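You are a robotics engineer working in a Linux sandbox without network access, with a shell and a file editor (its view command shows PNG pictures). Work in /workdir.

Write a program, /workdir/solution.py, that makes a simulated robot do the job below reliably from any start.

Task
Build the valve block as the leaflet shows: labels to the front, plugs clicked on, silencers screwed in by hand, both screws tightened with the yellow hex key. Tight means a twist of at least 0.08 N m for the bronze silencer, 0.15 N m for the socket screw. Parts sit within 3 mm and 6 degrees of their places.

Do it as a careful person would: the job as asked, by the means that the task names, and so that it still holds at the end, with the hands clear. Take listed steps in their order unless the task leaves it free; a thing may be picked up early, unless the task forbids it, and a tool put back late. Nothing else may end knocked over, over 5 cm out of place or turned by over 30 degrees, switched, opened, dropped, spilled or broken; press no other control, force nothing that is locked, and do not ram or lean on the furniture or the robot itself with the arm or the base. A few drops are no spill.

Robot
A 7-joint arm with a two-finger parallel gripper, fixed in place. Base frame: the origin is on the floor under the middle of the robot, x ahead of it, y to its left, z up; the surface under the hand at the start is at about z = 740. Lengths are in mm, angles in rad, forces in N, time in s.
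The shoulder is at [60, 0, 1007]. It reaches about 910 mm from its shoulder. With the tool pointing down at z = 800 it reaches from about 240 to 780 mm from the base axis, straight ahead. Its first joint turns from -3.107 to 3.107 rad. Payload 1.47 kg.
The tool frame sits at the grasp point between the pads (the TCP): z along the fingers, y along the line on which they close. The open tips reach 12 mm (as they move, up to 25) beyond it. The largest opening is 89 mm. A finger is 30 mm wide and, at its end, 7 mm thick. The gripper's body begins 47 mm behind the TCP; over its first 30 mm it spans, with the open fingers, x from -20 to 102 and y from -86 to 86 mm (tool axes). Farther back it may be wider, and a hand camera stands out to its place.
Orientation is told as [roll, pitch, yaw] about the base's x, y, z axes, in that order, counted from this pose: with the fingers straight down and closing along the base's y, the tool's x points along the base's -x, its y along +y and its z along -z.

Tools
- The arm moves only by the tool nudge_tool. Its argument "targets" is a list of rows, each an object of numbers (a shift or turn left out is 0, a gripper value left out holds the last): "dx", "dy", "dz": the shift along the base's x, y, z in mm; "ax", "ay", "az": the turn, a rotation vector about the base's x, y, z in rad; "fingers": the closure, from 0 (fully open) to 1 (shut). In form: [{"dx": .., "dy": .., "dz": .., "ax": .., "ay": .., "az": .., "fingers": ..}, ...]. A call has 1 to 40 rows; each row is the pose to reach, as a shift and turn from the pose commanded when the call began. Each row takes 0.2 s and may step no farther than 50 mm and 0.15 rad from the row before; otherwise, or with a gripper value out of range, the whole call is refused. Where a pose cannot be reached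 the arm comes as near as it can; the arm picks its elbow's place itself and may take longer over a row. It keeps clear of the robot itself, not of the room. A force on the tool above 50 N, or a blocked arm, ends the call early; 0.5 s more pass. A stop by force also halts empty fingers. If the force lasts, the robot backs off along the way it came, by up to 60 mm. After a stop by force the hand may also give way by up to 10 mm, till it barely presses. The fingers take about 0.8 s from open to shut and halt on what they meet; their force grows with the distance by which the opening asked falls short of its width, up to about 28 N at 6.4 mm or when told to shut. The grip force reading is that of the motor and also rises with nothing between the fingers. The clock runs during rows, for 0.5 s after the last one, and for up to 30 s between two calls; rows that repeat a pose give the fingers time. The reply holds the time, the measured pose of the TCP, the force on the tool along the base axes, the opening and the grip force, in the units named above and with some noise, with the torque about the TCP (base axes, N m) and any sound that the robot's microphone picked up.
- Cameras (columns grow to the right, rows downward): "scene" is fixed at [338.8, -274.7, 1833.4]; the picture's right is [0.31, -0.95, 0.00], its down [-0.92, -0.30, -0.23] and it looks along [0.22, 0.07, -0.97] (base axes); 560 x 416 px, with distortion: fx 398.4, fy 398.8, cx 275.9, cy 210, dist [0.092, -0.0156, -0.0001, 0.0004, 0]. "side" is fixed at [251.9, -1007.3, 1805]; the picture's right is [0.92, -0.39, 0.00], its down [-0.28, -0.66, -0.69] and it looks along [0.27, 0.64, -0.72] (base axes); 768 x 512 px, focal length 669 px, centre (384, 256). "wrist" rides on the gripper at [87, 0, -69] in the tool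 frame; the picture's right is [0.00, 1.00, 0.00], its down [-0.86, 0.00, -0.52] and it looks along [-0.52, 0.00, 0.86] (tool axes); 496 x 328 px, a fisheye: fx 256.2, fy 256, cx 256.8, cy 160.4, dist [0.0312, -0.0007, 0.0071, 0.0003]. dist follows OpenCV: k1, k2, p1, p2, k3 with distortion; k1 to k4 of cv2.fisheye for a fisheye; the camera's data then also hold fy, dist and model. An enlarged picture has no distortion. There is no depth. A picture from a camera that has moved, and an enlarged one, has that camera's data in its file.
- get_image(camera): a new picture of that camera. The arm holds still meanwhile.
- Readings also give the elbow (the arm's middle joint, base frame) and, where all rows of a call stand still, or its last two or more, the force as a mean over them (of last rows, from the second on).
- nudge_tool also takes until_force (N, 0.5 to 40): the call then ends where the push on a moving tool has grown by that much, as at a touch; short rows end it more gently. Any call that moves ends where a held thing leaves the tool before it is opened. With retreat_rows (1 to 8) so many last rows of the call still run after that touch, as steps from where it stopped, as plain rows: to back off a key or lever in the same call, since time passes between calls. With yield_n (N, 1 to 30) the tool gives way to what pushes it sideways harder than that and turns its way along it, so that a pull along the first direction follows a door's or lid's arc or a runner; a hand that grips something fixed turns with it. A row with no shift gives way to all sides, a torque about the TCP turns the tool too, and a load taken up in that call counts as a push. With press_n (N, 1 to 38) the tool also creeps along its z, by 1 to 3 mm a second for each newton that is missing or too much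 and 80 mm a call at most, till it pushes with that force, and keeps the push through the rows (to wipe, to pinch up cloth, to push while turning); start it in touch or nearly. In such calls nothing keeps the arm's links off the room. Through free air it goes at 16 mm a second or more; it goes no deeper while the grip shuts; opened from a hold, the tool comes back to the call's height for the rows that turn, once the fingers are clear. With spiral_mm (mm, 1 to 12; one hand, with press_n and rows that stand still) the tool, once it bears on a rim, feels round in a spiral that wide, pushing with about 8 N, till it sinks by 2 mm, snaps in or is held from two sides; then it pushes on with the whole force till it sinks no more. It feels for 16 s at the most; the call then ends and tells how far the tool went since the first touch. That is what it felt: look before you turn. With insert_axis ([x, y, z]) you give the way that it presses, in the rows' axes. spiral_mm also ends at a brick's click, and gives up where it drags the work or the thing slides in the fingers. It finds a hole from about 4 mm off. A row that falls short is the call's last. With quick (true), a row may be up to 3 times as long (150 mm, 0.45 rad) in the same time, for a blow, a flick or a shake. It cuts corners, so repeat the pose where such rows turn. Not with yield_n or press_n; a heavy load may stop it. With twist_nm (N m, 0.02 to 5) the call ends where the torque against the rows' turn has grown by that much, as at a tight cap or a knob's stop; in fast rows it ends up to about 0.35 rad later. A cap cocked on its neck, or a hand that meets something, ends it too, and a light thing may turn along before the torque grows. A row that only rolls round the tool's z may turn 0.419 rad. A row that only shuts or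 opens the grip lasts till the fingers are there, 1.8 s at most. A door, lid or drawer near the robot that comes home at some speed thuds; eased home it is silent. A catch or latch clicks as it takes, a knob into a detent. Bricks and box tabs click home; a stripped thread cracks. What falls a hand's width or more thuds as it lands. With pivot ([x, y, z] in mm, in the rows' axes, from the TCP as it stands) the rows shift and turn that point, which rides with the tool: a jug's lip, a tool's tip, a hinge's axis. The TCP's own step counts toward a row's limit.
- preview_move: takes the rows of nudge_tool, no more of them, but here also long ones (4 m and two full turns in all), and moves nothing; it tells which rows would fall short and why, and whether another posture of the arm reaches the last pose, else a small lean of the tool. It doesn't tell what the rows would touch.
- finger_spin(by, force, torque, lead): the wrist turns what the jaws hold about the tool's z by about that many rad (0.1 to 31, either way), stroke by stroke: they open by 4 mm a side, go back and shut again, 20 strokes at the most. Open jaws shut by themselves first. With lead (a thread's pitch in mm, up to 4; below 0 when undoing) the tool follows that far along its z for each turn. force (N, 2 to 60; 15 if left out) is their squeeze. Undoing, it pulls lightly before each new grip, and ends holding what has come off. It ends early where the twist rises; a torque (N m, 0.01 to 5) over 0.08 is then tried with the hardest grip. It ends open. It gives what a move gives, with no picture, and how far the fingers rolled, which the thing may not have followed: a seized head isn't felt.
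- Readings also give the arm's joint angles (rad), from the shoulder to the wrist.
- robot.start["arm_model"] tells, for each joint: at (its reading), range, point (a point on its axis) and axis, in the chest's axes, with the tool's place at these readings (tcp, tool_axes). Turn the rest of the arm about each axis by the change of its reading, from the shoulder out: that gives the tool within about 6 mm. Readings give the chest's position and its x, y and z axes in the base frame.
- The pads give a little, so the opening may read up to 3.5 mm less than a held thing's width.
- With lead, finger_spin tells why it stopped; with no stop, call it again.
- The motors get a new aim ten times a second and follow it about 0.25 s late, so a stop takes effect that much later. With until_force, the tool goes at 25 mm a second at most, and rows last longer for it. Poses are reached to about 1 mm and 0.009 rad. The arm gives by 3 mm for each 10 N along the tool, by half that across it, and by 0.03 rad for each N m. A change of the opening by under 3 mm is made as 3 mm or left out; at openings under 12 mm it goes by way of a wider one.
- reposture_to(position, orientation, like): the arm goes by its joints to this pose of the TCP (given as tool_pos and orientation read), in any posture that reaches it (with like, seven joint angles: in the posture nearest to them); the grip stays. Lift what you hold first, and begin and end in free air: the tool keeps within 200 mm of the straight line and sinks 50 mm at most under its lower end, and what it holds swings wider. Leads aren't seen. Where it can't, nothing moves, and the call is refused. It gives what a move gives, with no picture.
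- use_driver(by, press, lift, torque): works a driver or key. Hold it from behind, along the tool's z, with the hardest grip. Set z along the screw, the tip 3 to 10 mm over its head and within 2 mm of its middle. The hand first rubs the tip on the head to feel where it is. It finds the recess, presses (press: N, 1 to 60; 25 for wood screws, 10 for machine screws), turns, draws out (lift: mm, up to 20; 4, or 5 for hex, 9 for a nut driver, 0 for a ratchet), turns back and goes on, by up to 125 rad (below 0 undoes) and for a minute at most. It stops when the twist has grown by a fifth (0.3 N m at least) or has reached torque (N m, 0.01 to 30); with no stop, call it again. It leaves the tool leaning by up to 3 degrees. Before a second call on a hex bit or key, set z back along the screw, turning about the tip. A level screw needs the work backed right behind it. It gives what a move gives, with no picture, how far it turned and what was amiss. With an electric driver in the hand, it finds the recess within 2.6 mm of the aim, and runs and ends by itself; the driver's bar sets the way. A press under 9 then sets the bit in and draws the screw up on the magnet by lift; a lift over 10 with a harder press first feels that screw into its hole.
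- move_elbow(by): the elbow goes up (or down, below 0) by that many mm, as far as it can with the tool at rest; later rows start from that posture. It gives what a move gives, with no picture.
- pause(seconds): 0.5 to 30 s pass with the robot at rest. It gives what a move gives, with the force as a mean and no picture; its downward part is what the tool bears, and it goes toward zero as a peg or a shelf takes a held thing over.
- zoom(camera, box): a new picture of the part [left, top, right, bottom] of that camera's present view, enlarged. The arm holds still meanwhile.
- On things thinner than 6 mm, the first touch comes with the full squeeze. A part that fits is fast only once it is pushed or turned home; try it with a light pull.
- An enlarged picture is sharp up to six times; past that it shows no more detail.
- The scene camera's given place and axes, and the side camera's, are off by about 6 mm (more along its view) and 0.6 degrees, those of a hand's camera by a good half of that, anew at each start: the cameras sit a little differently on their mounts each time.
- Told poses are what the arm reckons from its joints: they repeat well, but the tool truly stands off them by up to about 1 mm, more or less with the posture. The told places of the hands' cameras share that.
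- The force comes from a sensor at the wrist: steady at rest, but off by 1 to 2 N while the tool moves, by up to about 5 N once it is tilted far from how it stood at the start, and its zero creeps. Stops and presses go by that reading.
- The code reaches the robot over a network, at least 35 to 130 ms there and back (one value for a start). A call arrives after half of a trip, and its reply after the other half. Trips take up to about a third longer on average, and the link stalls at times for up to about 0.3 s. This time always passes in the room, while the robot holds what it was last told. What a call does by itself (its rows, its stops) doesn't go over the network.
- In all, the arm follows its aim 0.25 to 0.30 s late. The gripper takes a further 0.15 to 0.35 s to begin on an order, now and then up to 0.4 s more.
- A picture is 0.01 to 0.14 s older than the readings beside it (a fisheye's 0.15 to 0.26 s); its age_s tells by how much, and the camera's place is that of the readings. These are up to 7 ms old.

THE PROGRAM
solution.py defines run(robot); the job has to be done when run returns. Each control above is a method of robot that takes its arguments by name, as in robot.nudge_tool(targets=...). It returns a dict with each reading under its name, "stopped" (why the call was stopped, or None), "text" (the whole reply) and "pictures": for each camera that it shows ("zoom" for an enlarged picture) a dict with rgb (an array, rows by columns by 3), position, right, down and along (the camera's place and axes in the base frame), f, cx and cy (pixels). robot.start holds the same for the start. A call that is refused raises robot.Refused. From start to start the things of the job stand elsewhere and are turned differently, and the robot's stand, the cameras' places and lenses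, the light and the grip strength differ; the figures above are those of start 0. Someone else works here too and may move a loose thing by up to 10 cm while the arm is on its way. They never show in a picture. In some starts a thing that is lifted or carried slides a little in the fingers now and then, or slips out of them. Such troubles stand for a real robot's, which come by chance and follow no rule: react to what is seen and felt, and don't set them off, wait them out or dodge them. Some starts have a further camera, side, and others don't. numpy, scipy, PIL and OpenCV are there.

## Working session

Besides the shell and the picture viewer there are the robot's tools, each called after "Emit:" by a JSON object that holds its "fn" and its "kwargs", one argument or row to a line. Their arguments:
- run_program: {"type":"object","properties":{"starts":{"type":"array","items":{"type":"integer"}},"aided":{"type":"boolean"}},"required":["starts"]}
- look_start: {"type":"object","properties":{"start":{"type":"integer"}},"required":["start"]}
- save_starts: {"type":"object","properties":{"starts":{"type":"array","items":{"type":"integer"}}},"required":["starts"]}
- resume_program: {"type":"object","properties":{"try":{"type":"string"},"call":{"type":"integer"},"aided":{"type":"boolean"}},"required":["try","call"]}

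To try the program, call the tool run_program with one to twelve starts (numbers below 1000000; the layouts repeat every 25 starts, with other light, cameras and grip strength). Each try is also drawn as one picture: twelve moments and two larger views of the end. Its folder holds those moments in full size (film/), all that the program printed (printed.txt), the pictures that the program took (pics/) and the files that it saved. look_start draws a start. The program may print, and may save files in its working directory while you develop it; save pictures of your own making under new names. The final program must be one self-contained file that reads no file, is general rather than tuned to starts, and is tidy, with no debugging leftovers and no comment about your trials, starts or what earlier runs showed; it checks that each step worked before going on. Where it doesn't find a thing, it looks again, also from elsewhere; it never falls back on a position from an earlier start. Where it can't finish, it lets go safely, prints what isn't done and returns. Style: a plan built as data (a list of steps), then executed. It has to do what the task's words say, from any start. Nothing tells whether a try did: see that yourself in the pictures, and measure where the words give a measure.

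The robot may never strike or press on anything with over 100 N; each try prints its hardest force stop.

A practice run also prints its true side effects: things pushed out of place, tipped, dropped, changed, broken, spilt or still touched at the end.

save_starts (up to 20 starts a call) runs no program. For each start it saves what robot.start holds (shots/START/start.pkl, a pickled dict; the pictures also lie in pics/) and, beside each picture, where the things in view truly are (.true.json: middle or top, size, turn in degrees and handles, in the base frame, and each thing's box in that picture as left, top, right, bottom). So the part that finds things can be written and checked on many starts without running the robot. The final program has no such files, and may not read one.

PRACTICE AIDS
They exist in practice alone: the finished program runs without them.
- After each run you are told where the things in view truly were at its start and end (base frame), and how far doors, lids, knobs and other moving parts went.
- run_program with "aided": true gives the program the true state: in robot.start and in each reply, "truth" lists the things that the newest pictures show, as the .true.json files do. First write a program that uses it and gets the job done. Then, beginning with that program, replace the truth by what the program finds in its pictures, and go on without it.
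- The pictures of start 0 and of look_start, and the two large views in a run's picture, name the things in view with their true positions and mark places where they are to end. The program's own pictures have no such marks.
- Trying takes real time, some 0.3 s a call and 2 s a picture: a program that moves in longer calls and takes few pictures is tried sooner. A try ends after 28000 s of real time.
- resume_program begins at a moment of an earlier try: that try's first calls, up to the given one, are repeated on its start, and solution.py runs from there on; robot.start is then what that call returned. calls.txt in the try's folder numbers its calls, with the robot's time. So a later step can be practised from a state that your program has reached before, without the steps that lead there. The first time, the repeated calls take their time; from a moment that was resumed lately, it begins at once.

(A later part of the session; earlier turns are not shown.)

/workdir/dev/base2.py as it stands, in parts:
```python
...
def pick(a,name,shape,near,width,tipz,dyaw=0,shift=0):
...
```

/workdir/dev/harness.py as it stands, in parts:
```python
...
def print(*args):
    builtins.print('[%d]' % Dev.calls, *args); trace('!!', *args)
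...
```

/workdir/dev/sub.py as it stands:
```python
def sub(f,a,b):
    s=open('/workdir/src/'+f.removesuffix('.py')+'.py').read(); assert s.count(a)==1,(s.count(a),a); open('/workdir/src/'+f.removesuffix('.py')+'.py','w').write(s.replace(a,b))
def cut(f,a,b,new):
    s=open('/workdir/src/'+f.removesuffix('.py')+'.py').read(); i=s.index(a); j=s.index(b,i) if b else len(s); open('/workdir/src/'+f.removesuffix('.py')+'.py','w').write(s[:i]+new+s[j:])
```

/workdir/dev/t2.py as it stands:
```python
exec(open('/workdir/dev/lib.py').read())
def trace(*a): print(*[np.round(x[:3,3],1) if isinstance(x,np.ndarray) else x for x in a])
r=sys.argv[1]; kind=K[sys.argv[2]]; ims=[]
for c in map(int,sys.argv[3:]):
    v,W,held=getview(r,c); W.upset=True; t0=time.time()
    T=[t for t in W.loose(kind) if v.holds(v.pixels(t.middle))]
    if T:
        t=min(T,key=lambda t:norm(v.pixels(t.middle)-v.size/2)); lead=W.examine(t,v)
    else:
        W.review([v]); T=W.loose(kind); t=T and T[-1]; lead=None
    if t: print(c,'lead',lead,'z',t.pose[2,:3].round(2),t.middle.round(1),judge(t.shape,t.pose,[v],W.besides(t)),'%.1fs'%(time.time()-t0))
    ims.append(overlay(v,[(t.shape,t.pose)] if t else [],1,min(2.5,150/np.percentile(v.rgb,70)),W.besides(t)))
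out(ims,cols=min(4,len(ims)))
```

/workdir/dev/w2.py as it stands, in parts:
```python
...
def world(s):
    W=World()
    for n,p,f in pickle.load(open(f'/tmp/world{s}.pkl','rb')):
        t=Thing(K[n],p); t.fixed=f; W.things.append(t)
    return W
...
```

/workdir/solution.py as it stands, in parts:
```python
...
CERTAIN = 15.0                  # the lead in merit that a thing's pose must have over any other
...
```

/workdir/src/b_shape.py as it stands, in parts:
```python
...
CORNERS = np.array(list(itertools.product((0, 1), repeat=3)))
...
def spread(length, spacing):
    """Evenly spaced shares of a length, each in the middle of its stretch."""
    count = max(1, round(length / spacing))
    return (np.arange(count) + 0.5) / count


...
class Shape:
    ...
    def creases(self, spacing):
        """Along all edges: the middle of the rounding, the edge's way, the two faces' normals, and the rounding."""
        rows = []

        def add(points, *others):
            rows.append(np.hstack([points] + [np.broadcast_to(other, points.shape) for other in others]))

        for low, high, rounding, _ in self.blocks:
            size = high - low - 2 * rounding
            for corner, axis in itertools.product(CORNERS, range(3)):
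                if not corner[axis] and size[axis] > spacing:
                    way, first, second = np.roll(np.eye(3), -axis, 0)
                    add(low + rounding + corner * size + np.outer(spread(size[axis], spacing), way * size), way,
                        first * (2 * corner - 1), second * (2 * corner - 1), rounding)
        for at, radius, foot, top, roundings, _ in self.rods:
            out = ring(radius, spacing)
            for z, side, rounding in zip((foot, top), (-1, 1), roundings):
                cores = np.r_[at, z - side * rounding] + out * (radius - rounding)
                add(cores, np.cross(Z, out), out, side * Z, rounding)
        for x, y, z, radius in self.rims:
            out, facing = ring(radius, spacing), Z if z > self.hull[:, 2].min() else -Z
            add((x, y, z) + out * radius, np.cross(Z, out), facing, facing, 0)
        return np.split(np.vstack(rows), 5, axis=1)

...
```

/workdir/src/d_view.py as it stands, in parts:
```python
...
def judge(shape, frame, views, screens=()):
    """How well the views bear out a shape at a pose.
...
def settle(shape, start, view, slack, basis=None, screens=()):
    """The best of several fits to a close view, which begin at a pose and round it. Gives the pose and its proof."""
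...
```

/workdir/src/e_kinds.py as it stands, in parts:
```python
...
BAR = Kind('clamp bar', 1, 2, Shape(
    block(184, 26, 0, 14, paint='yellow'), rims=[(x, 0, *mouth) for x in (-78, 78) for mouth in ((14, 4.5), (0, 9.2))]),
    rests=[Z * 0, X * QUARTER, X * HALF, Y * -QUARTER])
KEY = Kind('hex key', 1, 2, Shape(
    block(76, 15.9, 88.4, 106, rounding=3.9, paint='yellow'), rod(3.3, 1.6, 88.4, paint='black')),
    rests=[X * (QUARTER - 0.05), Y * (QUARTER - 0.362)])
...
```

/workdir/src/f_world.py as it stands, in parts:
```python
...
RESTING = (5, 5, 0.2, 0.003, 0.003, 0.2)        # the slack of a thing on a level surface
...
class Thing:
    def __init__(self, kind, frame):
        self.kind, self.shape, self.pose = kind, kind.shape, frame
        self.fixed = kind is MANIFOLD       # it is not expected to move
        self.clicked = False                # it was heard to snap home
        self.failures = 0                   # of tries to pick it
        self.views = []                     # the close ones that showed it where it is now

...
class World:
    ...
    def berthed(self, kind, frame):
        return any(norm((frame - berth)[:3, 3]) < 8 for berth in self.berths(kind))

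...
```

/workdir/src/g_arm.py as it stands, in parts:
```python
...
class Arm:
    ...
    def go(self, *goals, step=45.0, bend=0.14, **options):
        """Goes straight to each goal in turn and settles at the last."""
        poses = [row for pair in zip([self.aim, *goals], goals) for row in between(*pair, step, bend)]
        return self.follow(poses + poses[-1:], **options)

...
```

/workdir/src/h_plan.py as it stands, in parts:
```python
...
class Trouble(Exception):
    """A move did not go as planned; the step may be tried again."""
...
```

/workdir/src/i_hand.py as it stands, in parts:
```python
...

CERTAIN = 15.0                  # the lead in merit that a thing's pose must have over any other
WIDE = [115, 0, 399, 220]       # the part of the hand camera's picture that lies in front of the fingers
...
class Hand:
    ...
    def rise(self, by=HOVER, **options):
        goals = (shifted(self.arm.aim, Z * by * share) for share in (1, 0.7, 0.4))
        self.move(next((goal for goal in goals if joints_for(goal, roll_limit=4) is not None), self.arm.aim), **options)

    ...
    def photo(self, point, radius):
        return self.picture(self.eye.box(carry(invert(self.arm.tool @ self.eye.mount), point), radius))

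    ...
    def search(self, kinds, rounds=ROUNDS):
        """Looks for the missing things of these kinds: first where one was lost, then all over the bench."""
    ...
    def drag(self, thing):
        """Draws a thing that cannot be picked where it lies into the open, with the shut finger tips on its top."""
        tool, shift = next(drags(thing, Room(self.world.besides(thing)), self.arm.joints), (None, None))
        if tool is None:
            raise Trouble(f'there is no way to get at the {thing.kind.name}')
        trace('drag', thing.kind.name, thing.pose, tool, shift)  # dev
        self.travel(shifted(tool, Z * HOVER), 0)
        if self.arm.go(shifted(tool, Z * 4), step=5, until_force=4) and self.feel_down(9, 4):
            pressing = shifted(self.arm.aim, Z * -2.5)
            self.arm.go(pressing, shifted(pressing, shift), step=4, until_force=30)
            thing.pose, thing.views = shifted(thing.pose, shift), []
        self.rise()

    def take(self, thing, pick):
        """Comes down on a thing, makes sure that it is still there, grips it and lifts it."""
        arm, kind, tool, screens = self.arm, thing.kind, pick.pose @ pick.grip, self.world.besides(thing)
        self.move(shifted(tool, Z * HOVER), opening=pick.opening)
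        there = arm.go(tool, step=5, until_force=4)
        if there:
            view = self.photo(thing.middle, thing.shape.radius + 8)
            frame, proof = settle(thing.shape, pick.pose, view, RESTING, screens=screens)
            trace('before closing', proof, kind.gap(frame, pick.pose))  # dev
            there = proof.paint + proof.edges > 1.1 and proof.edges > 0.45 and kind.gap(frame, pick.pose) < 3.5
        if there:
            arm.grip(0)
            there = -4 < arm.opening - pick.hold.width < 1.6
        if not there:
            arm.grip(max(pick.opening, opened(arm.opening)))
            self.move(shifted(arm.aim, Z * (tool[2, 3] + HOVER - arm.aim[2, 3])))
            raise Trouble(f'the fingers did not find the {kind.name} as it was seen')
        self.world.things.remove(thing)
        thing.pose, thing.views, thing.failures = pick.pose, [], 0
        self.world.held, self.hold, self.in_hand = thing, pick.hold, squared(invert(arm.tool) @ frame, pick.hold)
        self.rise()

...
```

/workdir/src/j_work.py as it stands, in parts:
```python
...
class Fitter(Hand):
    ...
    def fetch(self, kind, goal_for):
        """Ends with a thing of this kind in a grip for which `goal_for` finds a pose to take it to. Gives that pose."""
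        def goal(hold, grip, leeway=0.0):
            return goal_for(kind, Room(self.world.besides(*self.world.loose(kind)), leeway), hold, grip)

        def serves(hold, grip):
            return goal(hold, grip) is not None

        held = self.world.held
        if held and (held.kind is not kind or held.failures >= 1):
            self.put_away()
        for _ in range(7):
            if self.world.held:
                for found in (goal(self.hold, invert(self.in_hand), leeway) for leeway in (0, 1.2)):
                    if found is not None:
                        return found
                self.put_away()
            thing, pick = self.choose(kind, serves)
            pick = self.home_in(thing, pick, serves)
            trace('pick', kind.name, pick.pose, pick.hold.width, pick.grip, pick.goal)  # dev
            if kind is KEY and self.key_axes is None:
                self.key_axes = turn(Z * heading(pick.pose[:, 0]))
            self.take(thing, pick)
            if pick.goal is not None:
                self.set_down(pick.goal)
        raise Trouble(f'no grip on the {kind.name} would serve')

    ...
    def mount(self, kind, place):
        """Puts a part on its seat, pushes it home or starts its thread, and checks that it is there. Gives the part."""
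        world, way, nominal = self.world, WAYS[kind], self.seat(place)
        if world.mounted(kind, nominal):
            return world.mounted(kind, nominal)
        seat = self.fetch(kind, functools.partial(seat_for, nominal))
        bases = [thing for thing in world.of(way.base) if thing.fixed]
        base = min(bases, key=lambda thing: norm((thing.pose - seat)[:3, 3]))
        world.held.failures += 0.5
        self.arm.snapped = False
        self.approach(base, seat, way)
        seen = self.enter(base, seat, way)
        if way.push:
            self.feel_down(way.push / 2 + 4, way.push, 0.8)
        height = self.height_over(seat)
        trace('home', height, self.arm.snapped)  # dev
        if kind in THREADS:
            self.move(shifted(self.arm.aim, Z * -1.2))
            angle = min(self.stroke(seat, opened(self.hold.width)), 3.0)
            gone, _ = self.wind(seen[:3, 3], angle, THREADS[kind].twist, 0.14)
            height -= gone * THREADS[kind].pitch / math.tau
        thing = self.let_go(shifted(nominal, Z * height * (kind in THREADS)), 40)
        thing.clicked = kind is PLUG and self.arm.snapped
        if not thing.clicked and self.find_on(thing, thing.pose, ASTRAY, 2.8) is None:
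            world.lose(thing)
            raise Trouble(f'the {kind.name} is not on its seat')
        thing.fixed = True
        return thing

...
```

View /workdir/view/b.png

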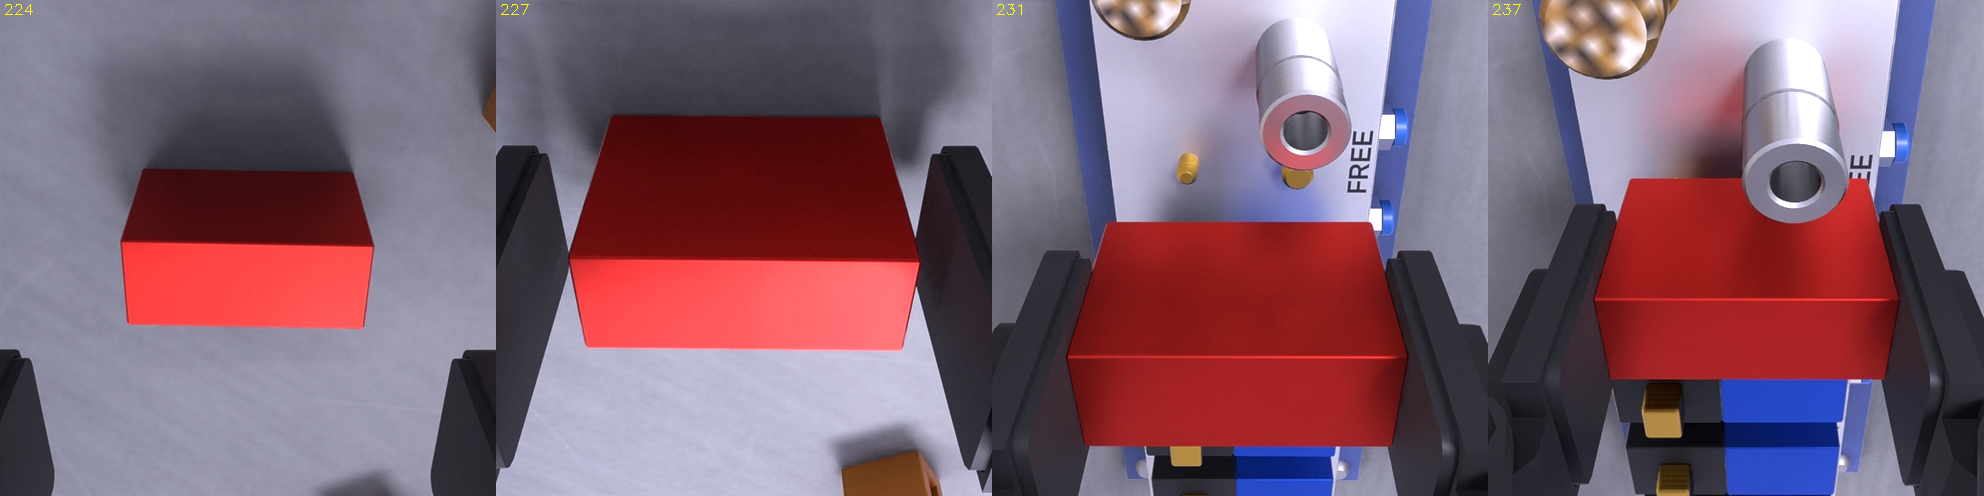

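View /workdir/view/a.png

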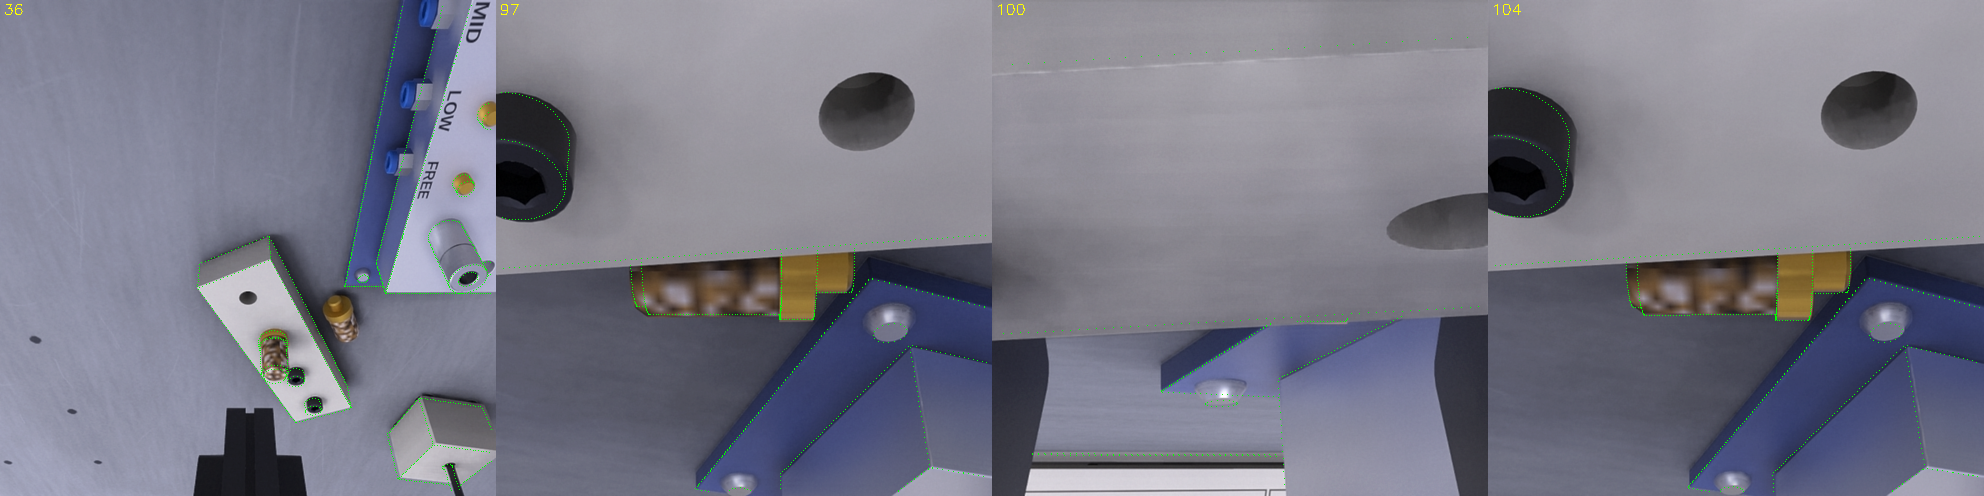

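```bash
cd /workdir; python3 - <<'E'
import glob,re,collections,numpy as np
L=collections.defaultdict(list)
for f in glob.glob('runs/03[2-7]_*/log.txt'):
    last=None
    for l in open(f):
        m=re.search(r'examined (.*?) <.*zz (\S+)> .*\) \[(.*)\]$',l)
        if m:
            r=[a for a,b in eval('['+m[3]+']') if b>7]; last=(m[1],min(r) if r else 999,f[5:17],l.split()[0])
        if ' pick ' in l and last: L[last[0]].append(last[1:]); last=None
for k,v in L.items(): print(k,len(v),[x[0] for x in sorted(v)[:25]])
print()
for f in sorted(glob.glob('runs/03[2-7]_*/log.txt')):
    ls=[l for l in open(f)]
    for i,l in enumerate(ls):
        if 'measured clamp' in l and 'home' in ls[i-1]: print(f[5:17],ls[i-1].split()[3],l[30:130].strip())
E
```

```text
silencer 73 [187, 243, 999, 999, 999, 999, 999, 999, 999, 999, 999, 999, 999, 999, 999, 999, 999, 999, 999, 999, 999, 999, 999, 999, 999]
valve 92 [63, 67, 81, 84, 88, 93, 100, 100, 109, 130, 148, 185, 300, 302, 318, 328, 362, 378, 418, 471, 490, 499, 507, 509, 531]
blanking block 41 [15, 16, 16, 16, 16, 16, 17, 17, 17, 18, 18, 18, 19, 20, 21, 23, 33, 49, 63, 92, 97, 102, 103, 113, 116]
plug 108 [20, 20, 20, 21, 23, 25, 32, 36, 37, 44, 46, 47, 49, 49, 49, 50, 50, 50, 51, 51, 52, 52, 52, 53, 53]
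clamp bar 46 [3, 12, 21, 39, 50, 88, 107, 131, 171, 172, 180, 210, 211, 213, 215, 218, 220, 224, 224, 265, 280, 284, 398, 401, 404]
screw 52 [60, 73, 78, 999, 999, 999, 999, 999, 999, 999, 999, 999, 999, 999, 999, 999, 999, 999, 999, 999, 999, 999, 999, 999, 999]
hex key 16 [736, 999, 999, 999, 999, 999, 999, 999, 999, 999, 999, 999, 999, 999, 999, 999]

032_start119 0.581 [-0.18 -0.18 -0.  ] [-0.3   0.91 -0.01][-0.005 -0.001 -0.001] P(a4331 s1.00 p0.97 e1.00 m934)
032_start121 0.705 [ 0.04  0.29 -0.01] [0.54 0.35 0.04][-0.006  0.     0.001] P(a4324 s1.00 p0.97 e0.98 m918)
032_start200 0.514 [0.08 0.14 0.02] [0.8  0.56 0.2 ][-0.008 -0.002 -0.005] P(a4336 s1.00 p1.00 e0.98 m942)
033_start105 0.765 [-0.1   0.31  0.02] [-0.32  0.37  0.71][-0.006 -0.001 -0.003] P(a4320 s1.00 p0.98 e0.98 m922)
033_start120 0.453 [-0.18 -0.4   0.01] [0.78 0.15 0.21][-0.007  0.    -0.006] P(a4322 s1.00 p0.98 e0.99 m932)
033_start122 0.487 [-0.5  -0.23 -0.  ] [ 0.23  0.21 -0.04][-0.006  0.     0.001] P(a4328 s1.00 p0.97 e0.99 m929)
033_start125 0.700 [-0.56  0.48 -0.01] [ 0.02  0.82 -0.12][-0.006 -0.001 -0.003] P(a4273 s1.00 p0.99 e0.99 m945)
034_start137 0.380 [0.25 0.4  0.03] [-0.2   0.55  0.58][-0.003 -0.001 -0.007] P(a4304 s1.00 p0.97 e1.00 m934)
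035_start112 -0.389 [ 0.35 -0.1   0.03] [ 0.77  0.62 -0.35][ 0.003  0.002 -0.003] P(a4316 s1.00 p1.00 e1.00 m957)
035_start113 -0.333 [-0.25 -0.08  0.  ] [ 0.28  0.66 -0.54][ 0.002  0.002 -0.001] P(a4349 s1.00 p0.97 e0.99 m925)
035_start114 -0.434 [-0.12  0.23  0.  ] [ 0.03  0.75 -0.81][ 0.003  0.003 -0.002] P(a4262 s1.00 p0.97 e1.00 m932)
035_start115 -0.610 [0.17 0.31 0.01] [ 0.74  0.55 -0.77][-0.     0.004  0.003] P(a4324 s1.00 p0.97 e1.00 m937)
037_start201 0.633 [-0.37  0.04 -0.  ] [-0.64 -0.07  0.23][-0.007 -0.001  0.002] P(a4316 s1.00 p0.97 e0.99 m930)
037_start212 0.933 [-0.34  0.16  0.  ] [0.18 1.15 0.66][-0.009  0.021 -0.004] P(a4308 s1.00 p0.98 e0.89 m829)
037_start212 1.411 [-0.29  0.29  0.01] [-0.56  1.38  0.77][-0.011  0.015 -0.003] P(a4311 s1.00 p0.98 e0.88 m819)
037_start212 1.133 [-0.56 -0.    0.01] [-0.19  0.12  0.18][-0.01  -0.001 -0.005] P(a4301 s1.00 p0.98 e0.96 m903)
037_start213 0.542 [-0.42 -0.1  -0.01] [-0.21 -0.03 -0.14][-0.003 -0.     0.   ] P(a4311 s1.00 p0.99 e1.00 m950)
037_start214 0.773 [0.22 0.38 0.03] [-0.43  0.75  0.34][-0.005 -0.     0.001] P(a4281 s1.00 p0.99 e1.00 m945)
037_start216 0.490 [-0.39 -0.12  0.  ] [ 0.91 -0.3  -0.15][-0.004 -0.001  0.002] P(a4333 s1.00 p0.97 e1.00 m938)
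037_start223 0.453 [-0.23  0.09  0.01] [0.18 0.17 0.04][-0.004  0.    -0.002] P(a4296 s1.00 p1.00 e1.00 m957)
037_start224 0.608 [ 0.06 -0.17  0.02] [0.3  0.74 0.3 ][-0.004  0.001 -0.004] P(a4328 s1.00 p1.00 e1.00 m961)
```

```bash
cd /workdir; grep -B1 -h "pick clamp" runs/03[2-7]_*/log.txt | grep examined | awk '{print}' | cut -c1-220 | grep -E "\((3|12|21|39|50), [0-9]{2}\)"; grep -B1 -H "pick plug" runs/03[2-7]_*/log.txt | grep examined | cut -c6-230 | grep -E "\((2[0-9]|3[0-9]), [0-9]{2}\)"
```

```text
 385  761.8 examined clamp bar <[ 383.7 -223.4  740.2] yaw 0.68 zz 1.00> P(a4347 s1.00 p0.90 e0.70 m558) [(39, 30), (39, 30)]
033_start125/log.txt- 335  672.5 examined plug <[599.2  -1.  740.1] yaw -2.35 zz 1.00> P(a586 s1.00 p0.94 e0.76 m120) [(0, 0), (20, 37), (34, 24), (53, 35), (66, 35), (75, 20)]
034_start123/log.txt- 627 1272.1 examined plug <[621.2  81.3 753.5] yaw 2.79 zz 0.00> P(a584 s1.00 p0.98 e0.91 m146) [(32, 37), (55, 19), (72, 36), (73, 36), (98, 9), (105, 24)]
034_start123/log.txt- 644 1299.9 examined plug <[632.1 104.5 770.6] yaw -0.45 zz -0.50> P(a527 s1.00 p0.94 e0.73 m97) [(20, 41), (36, 41), (37, 45), (56, 45)]
034_start124/log.txt- 573 1128.9 examined plug <[538.4 225.1 740.1] yaw -2.29 zz 1.00> P(a575 s1.00 p0.95 e0.78 m125) [(0, 0), (25, 37), (29, 24), (42, 35), (57, 18), (65, 35)]
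034_start138/log.txt- 771 1836.8 examined plug <[690.6 272.9 748.9] yaw -2.92 zz 0.00> P(a629 s1.00 p0.98 e0.85 m164) [(37, 32), (40, 32), (90, 24)]
034_start138/log.txt- 785 1863.2 examined plug <[631.3 275.2 748.9] yaw 1.17 zz -0.00> P(a552 s1.00 p0.99 e0.75 m124) [(21, 36), (29, 31), (40, 20), (74, 23), (92, 39), (93, 39)]
037_start201/log.txt- 754 1128.3 examined plug <[596.6 198.6 748.9] yaw 0.88 zz -0.00> P(a552 s1.00 p0.98 e0.83 m139) [(1, 0), (23, 31), (27, 31), (37, 37), (44, 20), (70, 23), (112, 39), (113, 39)]
037_start224/log.txt- 317  598.6 examined plug <[537.8 466.3 750. ] yaw 2.13 zz 0.00> P(a577 s1.00 p0.96 e0.82 m137) [(36, 32), (36, 32), (67, 23), (99, 29)]
037_start224/log.txt- 331  622.2 examined plug <[488.  440.3 750. ] yaw 1.58 zz 0.00> P(a579 s1.00 p0.97 e0.82 m137) [(0, 0), (20, 25), (56, 32), (56, 32)]
```

```bash
cd /workdir; cat > /tmp/e1.py <<'E'
exec(open('/workdir/dev/sub.py').read())
sub('b_shape',"""            for corner, axis in itertools.product(CORNERS, range(3)):
                if not corner[axis] and size[axis] > spacing:
                    way, first, second = np.roll(np.eye(3), -axis, 0)
                    add(low + rounding + corner * size + np.outer(spread(size[axis], spacing), way * size), way,
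                        first * (2 * corner - 1), second * (2 * corner - 1), rounding)
""","""            label = size[1] < 0.2       # it has one outline, which shows only from the front
            for corner, axis in itertools.product(CORNERS, range(3)):
                if not corner[axis] and size[axis] > spacing and not (label and corner[1]):
                    way, *sides = np.roll(np.eye(3), -axis, 0)
                    points = low + rounding + corner * size + np.outer(spread(size[axis], spacing), way * size)
                    add(points, way, *(-Y if label else side * (2 * corner - 1) for side in sides), rounding)
""")
sub('i_hand',"CERTAIN = 15.0 ","CERTAIN = 35.0 ")
sub('i_hand',"""        there = arm.go(tool, step=5, until_force=4)
        if there:
            view = self.photo(thing.middle, thing.shape.radius + 8)
            frame, proof = settle(thing.shape, pick.pose, view, RESTING, screens=screens)
""","""        there, frame = arm.go(tool, step=5, until_force=4), pick.pose
        view = self.photo(thing.middle, thing.shape.radius + 8)
        hidden = judge(thing.shape, frame, [view], screens).area < 0.35 * judge(thing.shape, frame, [view]).area
        if there and not hidden:
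            frame, proof = settle(thing.shape, pick.pose, view, RESTING, screens=screens)
""")
sub('j_work',"""            if kind is KEY and self.key_axes is None:
""","""            if kind is KEY and (self.key_axes is None or self.world.berthed(KEY, pick.pose)):
""")
sub('j_work',"ASTRAY, 2.8) is None:","ASTRAY, 2.2 if kind is BAR else 2.8) is None:")
E
python3 /tmp/e1.py; python3 dev/t2.py 037_start201 "blanking block" 224 342 518 656 670 687 698 701 704 | cut -c1-250;  python3 dev/t2.py 037_start212 "blanking block" 250 253 256 259 | cut -c1-250 | grep exam; python3 dev/t2.py 037_start214 "blanking block" 234 237 254 260 | cut -c1-250 | grep exam
```

```text
examined blanking block [654.6 314.3 739.8] Proof(area=np.float64(1984.6320168357581), shown=np.float64(1.0), paint=np.float64(1.0), edges=np.float32(0.84793663), merit=np.float64(379.8918793516057)) [(8, 56), (9, 0), (24, 56), (65, 40), (75, 62), (7
224 lead 7.520384541715487 z [0. 0. 1.] [654.5 314.3 756.7] Proof(area=np.float64(1984.676031311011), shown=np.float64(1.0000000000000002), paint=np.float64(1.0), edges=np.float32(0.9183955), merit=np.float64(416.43397000812087)) 2.9s
examined blanking block [512.7 -72.6 740. ] Proof(area=np.float64(1991.4886960037725), shown=np.float64(1.0), paint=np.float64(1.0), edges=np.float32(0.9961432), merit=np.float64(457.432680325041)) [(0, 0), (0, 0), (0, 56), (0, 56), (65, 40), (65, 62
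342 lead 0.01141394260554307 z [0. 0. 1.] [512.8 -72.6 757.1] Proof(area=np.float64(1990.668432921667), shown=np.float64(1.0), paint=np.float64(1.0), edges=np.float32(0.9961432), merit=np.float64(457.3506540168427)) 3.3s
examined blanking block [499.9 -80.3 740. ] Proof(area=np.float64(1986.0894969332335), shown=np.float64(0.9999999999999999), paint=np.float64(1.0), edges=np.float32(0.9961432), merit=np.float64(456.8927604179765)) [(0, 0), (0, 56), (0, 56), (0, 56), 
518 lead 0.00244307757640172 z [0. 0. 1.] [500.  -80.4 757.1] Proof(area=np.float64(1984.9704604018405), shown=np.float64(1.0000000000000002), paint=np.float64(1.0), edges=np.float32(0.9961432), merit=np.float64(456.78085676486006)) 2.6s
examined blanking block [513.1 -72.7 740. ] Proof(area=np.float64(1996.5536714618966), shown=np.float64(1.0000000000000002), paint=np.float64(1.0), edges=np.float32(0.9961432), merit=np.float64(457.93917787084683)) [(0, 0), (0, 0), (0, 56), (0, 56), 
656 lead 0.01221208026424847 z [0. 0. 1.] [513.2 -72.7 757. ] Proof(area=np.float64(1995.6095182896977), shown=np.float64(1.0000000000000002), paint=np.float64(1.0), edges=np.float32(0.9961432), merit=np.float64(457.8447625536458)) 4.0s
examined blanking block [ 546.2 -212.   750.9] Proof(area=np.float64(2046.3508199712944), shown=np.float64(0.9999999999999999), paint=np.float64(1.0), edges=np.float32(0.9961735), merit=np.float64(459.7964811810811)) [(0, 56), (0, 0), (0, 0), (46, 40
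670 lead 0.0010185473389583422 z [-1.  0.  0.] [ 537.7 -197.1  751. ] Proof(area=np.float64(2046.2320844705332), shown=np.float64(0.9999999999999998), paint=np.float64(1.0), edges=np.float32(0.9961432), merit=np.float64(462.90701917172936)) 3.7s
examined blanking block [ 461.5 -240.3  740. ] Proof(area=np.float64(1990.9116147759762), shown=np.float64(0.9999999999999999), paint=np.float64(1.0), edges=np.float32(0.9961432), merit=np.float64(457.37497220226174)) [(0, 0), (0, 56), (0, 56), (65, 
687 lead 0.005113690419989325 z [0. 0. 1.] [ 461.5 -240.4  757.1] Proof(area=np.float64(1990.0040599892393), shown=np.float64(1.0), paint=np.float64(1.0), edges=np.float32(0.9961432), merit=np.float64(457.28421672359997)) 2.5s
examined blanking block [ 478.8 -250.4  740. ] Proof(area=np.float64(2036.8954852367606), shown=np.float64(1.0000000000000002), paint=np.float64(1.0), edges=np.float32(0.9961432), merit=np.float64(461.9733592483505)) [(0, 0), (0, 56), (0, 56), (65, 4
698 lead 0.0059790477300225575 z [-0. -0.  1.] [ 478.7 -250.4  757. ] Proof(area=np.float64(2037.3152002856552), shown=np.float64(0.9999999999999998), paint=np.float64(1.0), edges=np.float32(0.9961432), merit=np.float64(462.0153307532416)) 2.2s
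examined blanking block [ 479.7 -250.6  740. ] Proof(area=np.float64(1843.73872922548), shown=np.float64(1.0000000000000002), paint=np.float64(0.9975994918280144), edges=np.float32(0.99243736), merit=np.float64(546.5145396850129)) [(0, 0), (80, 56), 
701 lead 80.30545754548149 z [ 0. -0.  1.] [ 479.8 -250.7  757.1] Proof(area=np.float64(1844.9227767349737), shown=np.float64(0.9999999999999999), paint=np.float64(0.9970748030315428), edges=np.float32(0.99243736), merit=np.float64(546.4352771788654)
examined blanking block [ 479.1 -251.   740.1] Proof(area=np.float64(2039.8383123935007), shown=np.float64(1.0), paint=np.float64(1.0), edges=np.float32(0.9961432), merit=np.float64(462.2676419638541)) [(0, 56), (0, 0), (0, 56), (65, 62), (65, 40), (
704 lead 0.14875339253990205 z [0. 0. 1.] [ 479.2 -251.1  757.1] Proof(area=np.float64(2040.1043604532347), shown=np.float64(0.9999999999999999), paint=np.float64(1.0), edges=np.float32(0.9961432), merit=np.float64(462.2942467699996)) 2.2s
examined blanking block [588.8 418.8 740. ] Proof(area=np.float64(1979.9254087274594), shown=np.float64(1.0000000000000002), paint=np.float64(1.0), edges=np.float32(0.9961432), merit=np.float64(456.2763515974019)) [(0, 56), (0, 0), (0, 56), (58, 40),
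examined blanking block [589.2 418.3 739.9] Proof(area=np.float64(1985.0060974406995), shown=np.float64(1.0), paint=np.float64(1.0), edges=np.float32(0.9961432), merit=np.float64(456.7844204687322)) [(0, 0), (0, 0), (0, 56), (0, 56), (61, 40), (63, 6
examined blanking block [589.  418.4 740. ] Proof(area=np.float64(1610.9292999765082), shown=np.float64(1.0), paint=np.float64(0.9268271292160517), edges=np.float32(0.9887483), merit=np.float64(444.3084206671303)) [(2, 0), (60, 40), (90, 56), (91, 56
examined blanking block [589.2 418.2 740. ] Proof(area=np.float64(1979.4331937557738), shown=np.float64(1.0000000000000002), paint=np.float64(1.0), edges=np.float32(0.9961432), merit=np.float64(456.22713010025245)) [(0, 0), (0, 0), (0, 56), (0, 56), 
examined blanking block [748.5 379.5 740. ] Proof(area=np.float64(2131.658084172933), shown=np.float64(1.0000000000000002), paint=np.float64(1.0), edges=np.float32(0.9961432), merit=np.float64(471.44961914179447)) [(0, 56), (0, 0), (0, 0), (0, 56), (
examined blanking block [748.7 379.3 740. ] Proof(area=np.float64(1687.134870011742), shown=np.float64(1.0), paint=np.float64(0.9580122097874374), edges=np.float32(0.99408585), merit=np.float64(519.4896348240206)) [(0, 0), (80, 56), (80, 56), (80, 56
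examined blanking block [620.3 279.9 740. ] Proof(area=np.float64(1970.7379682368085), shown=np.float64(0.9999999999999999), paint=np.float64(1.0), edges=np.float32(0.9961432), merit=np.float64(455.35760754833484)) [(0, 0), (0, 0), (0, 56), (0, 56), 
examined blanking block [620.4 279.8 740. ] Proof(area=np.float64(1739.2547791381912), shown=np.float64(1.0), paint=np.float64(0.9836408646377415), edges=np.float32(0.9940859), merit=np.float64(530.4959721707999)) [(0, 0), (84, 56), (84, 56), (84, 56
```

```bash
cd /workdir; cat > /tmp/e1.py <<'E'
exec(open('/workdir/dev/sub.py').read())
sub('j_work',"""        self.rise()
        raise Trouble(f'the {self.world.held.kind.name} does not go into its seat')""","""        self.rise()
        self.world.held.failures += 0.5
        raise Trouble(f'the {self.world.held.kind.name} does not go into its seat')""")
sub('f_world',"# of tries to pick it\n","# of tries to pick or fit it; at 1, it is set down for a new grip\n")
E
python3 /tmp/e1.py; python3 dev/build.py resume=037_start215:3 last=9
```

```text
resume at call 93
2176 lines
```

Emit:
{"fn": "resume_program", "kwargs": {
  "try": "037_start215",
  "call": 93
}}

```text
start 215: the program ran to its end; ended at 653 s after 236 calls; force stops 0; side effects: none; picture: runs/038_start215/film.png
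truly, at the start (base frame, mm): air valve middle [669.0, 177.0, 760.0], turned -93.0 degrees; air valve middle [758.0, 95.0, 760.0], turned -100.0 degrees; air valve middle [682.0, 25.0, 760.0], turned 12.0 degrees; blanking block middle [680.0, 297.0, 757.0], turned 123.0 degrees; clamp bar middle [456.0, -55.0, 747.0], turned 156.0 degrees; indicator plug middle [596.0, 144.0, 753.0], turned -106.0 degrees; indicator plug middle [547.0, 125.0, 753.0], turned -112.0 degrees; indicator plug middle [733.0, 23.0, 753.0], turned -79.0 degrees; bronze silencer middle [522.0, -313.0, 778.0], turned -64.0 degrees; socket screw middle [558.0, -389.0, 761.0], turned -64.0 degrees; bronze silencer middle [540.0, -351.0, 778.0], turned -64.0 degrees; socket screw middle [577.0, -427.0, 761.0], turned -64.0 degrees
truly, at the end (base frame, mm): air valve middle [640.0, -164.0, 796.0], turned -90.0 degrees; air valve middle [640.0, -196.0, 796.0], turned -89.0 degrees; air valve middle [640.0, -132.0, 796.0], turned -90.0 degrees; blanking block middle [640.0, -228.0, 793.0], turned -90.0 degrees; clamp bar middle [456.0, -55.0, 747.0], turned 156.0 degrees; indicator plug middle [596.0, 144.0, 753.0], turned -106.0 degrees; indicator plug middle [547.0, 125.0, 753.0], turned -112.0 degrees; indicator plug middle [733.0, 23.0, 753.0], turned -79.0 degrees; bronze silencer middle [658.0, -282.0, 789.0], turned -144.0 degrees; socket screw middle [558.0, -389.0, 761.0], turned -64.0 degrees; bronze silencer middle [658.0, -78.0, 789.0], turned -34.0 degrees; socket screw middle [577.0, -427.0, 761.0], turned -64.0 degrees; parts holder middle [549.0, -370.0, 753.0], turned -64.0 degrees; leaflet middle [893.0, -165.0, 873.0], turned -85.0 degrees; t-handle hex key middle [701.0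, -489.0, 801.0], turned -103.0 degrees; key holder middle [701.0, -489.0, 766.0], turned -103.0 degrees
[217] put a valve on station 2: the valve slipped out of the fingers
[297] put the blanking block on station 4: the blanking block slipped out of the fingers
[329] done
```

```bash
cd /workdir; python3 dev/build.py; grep -n "^RESUME" solution.py
```

```text
2176 lines
2113:RESUME, LAST, SKIP = None, None, ()
```

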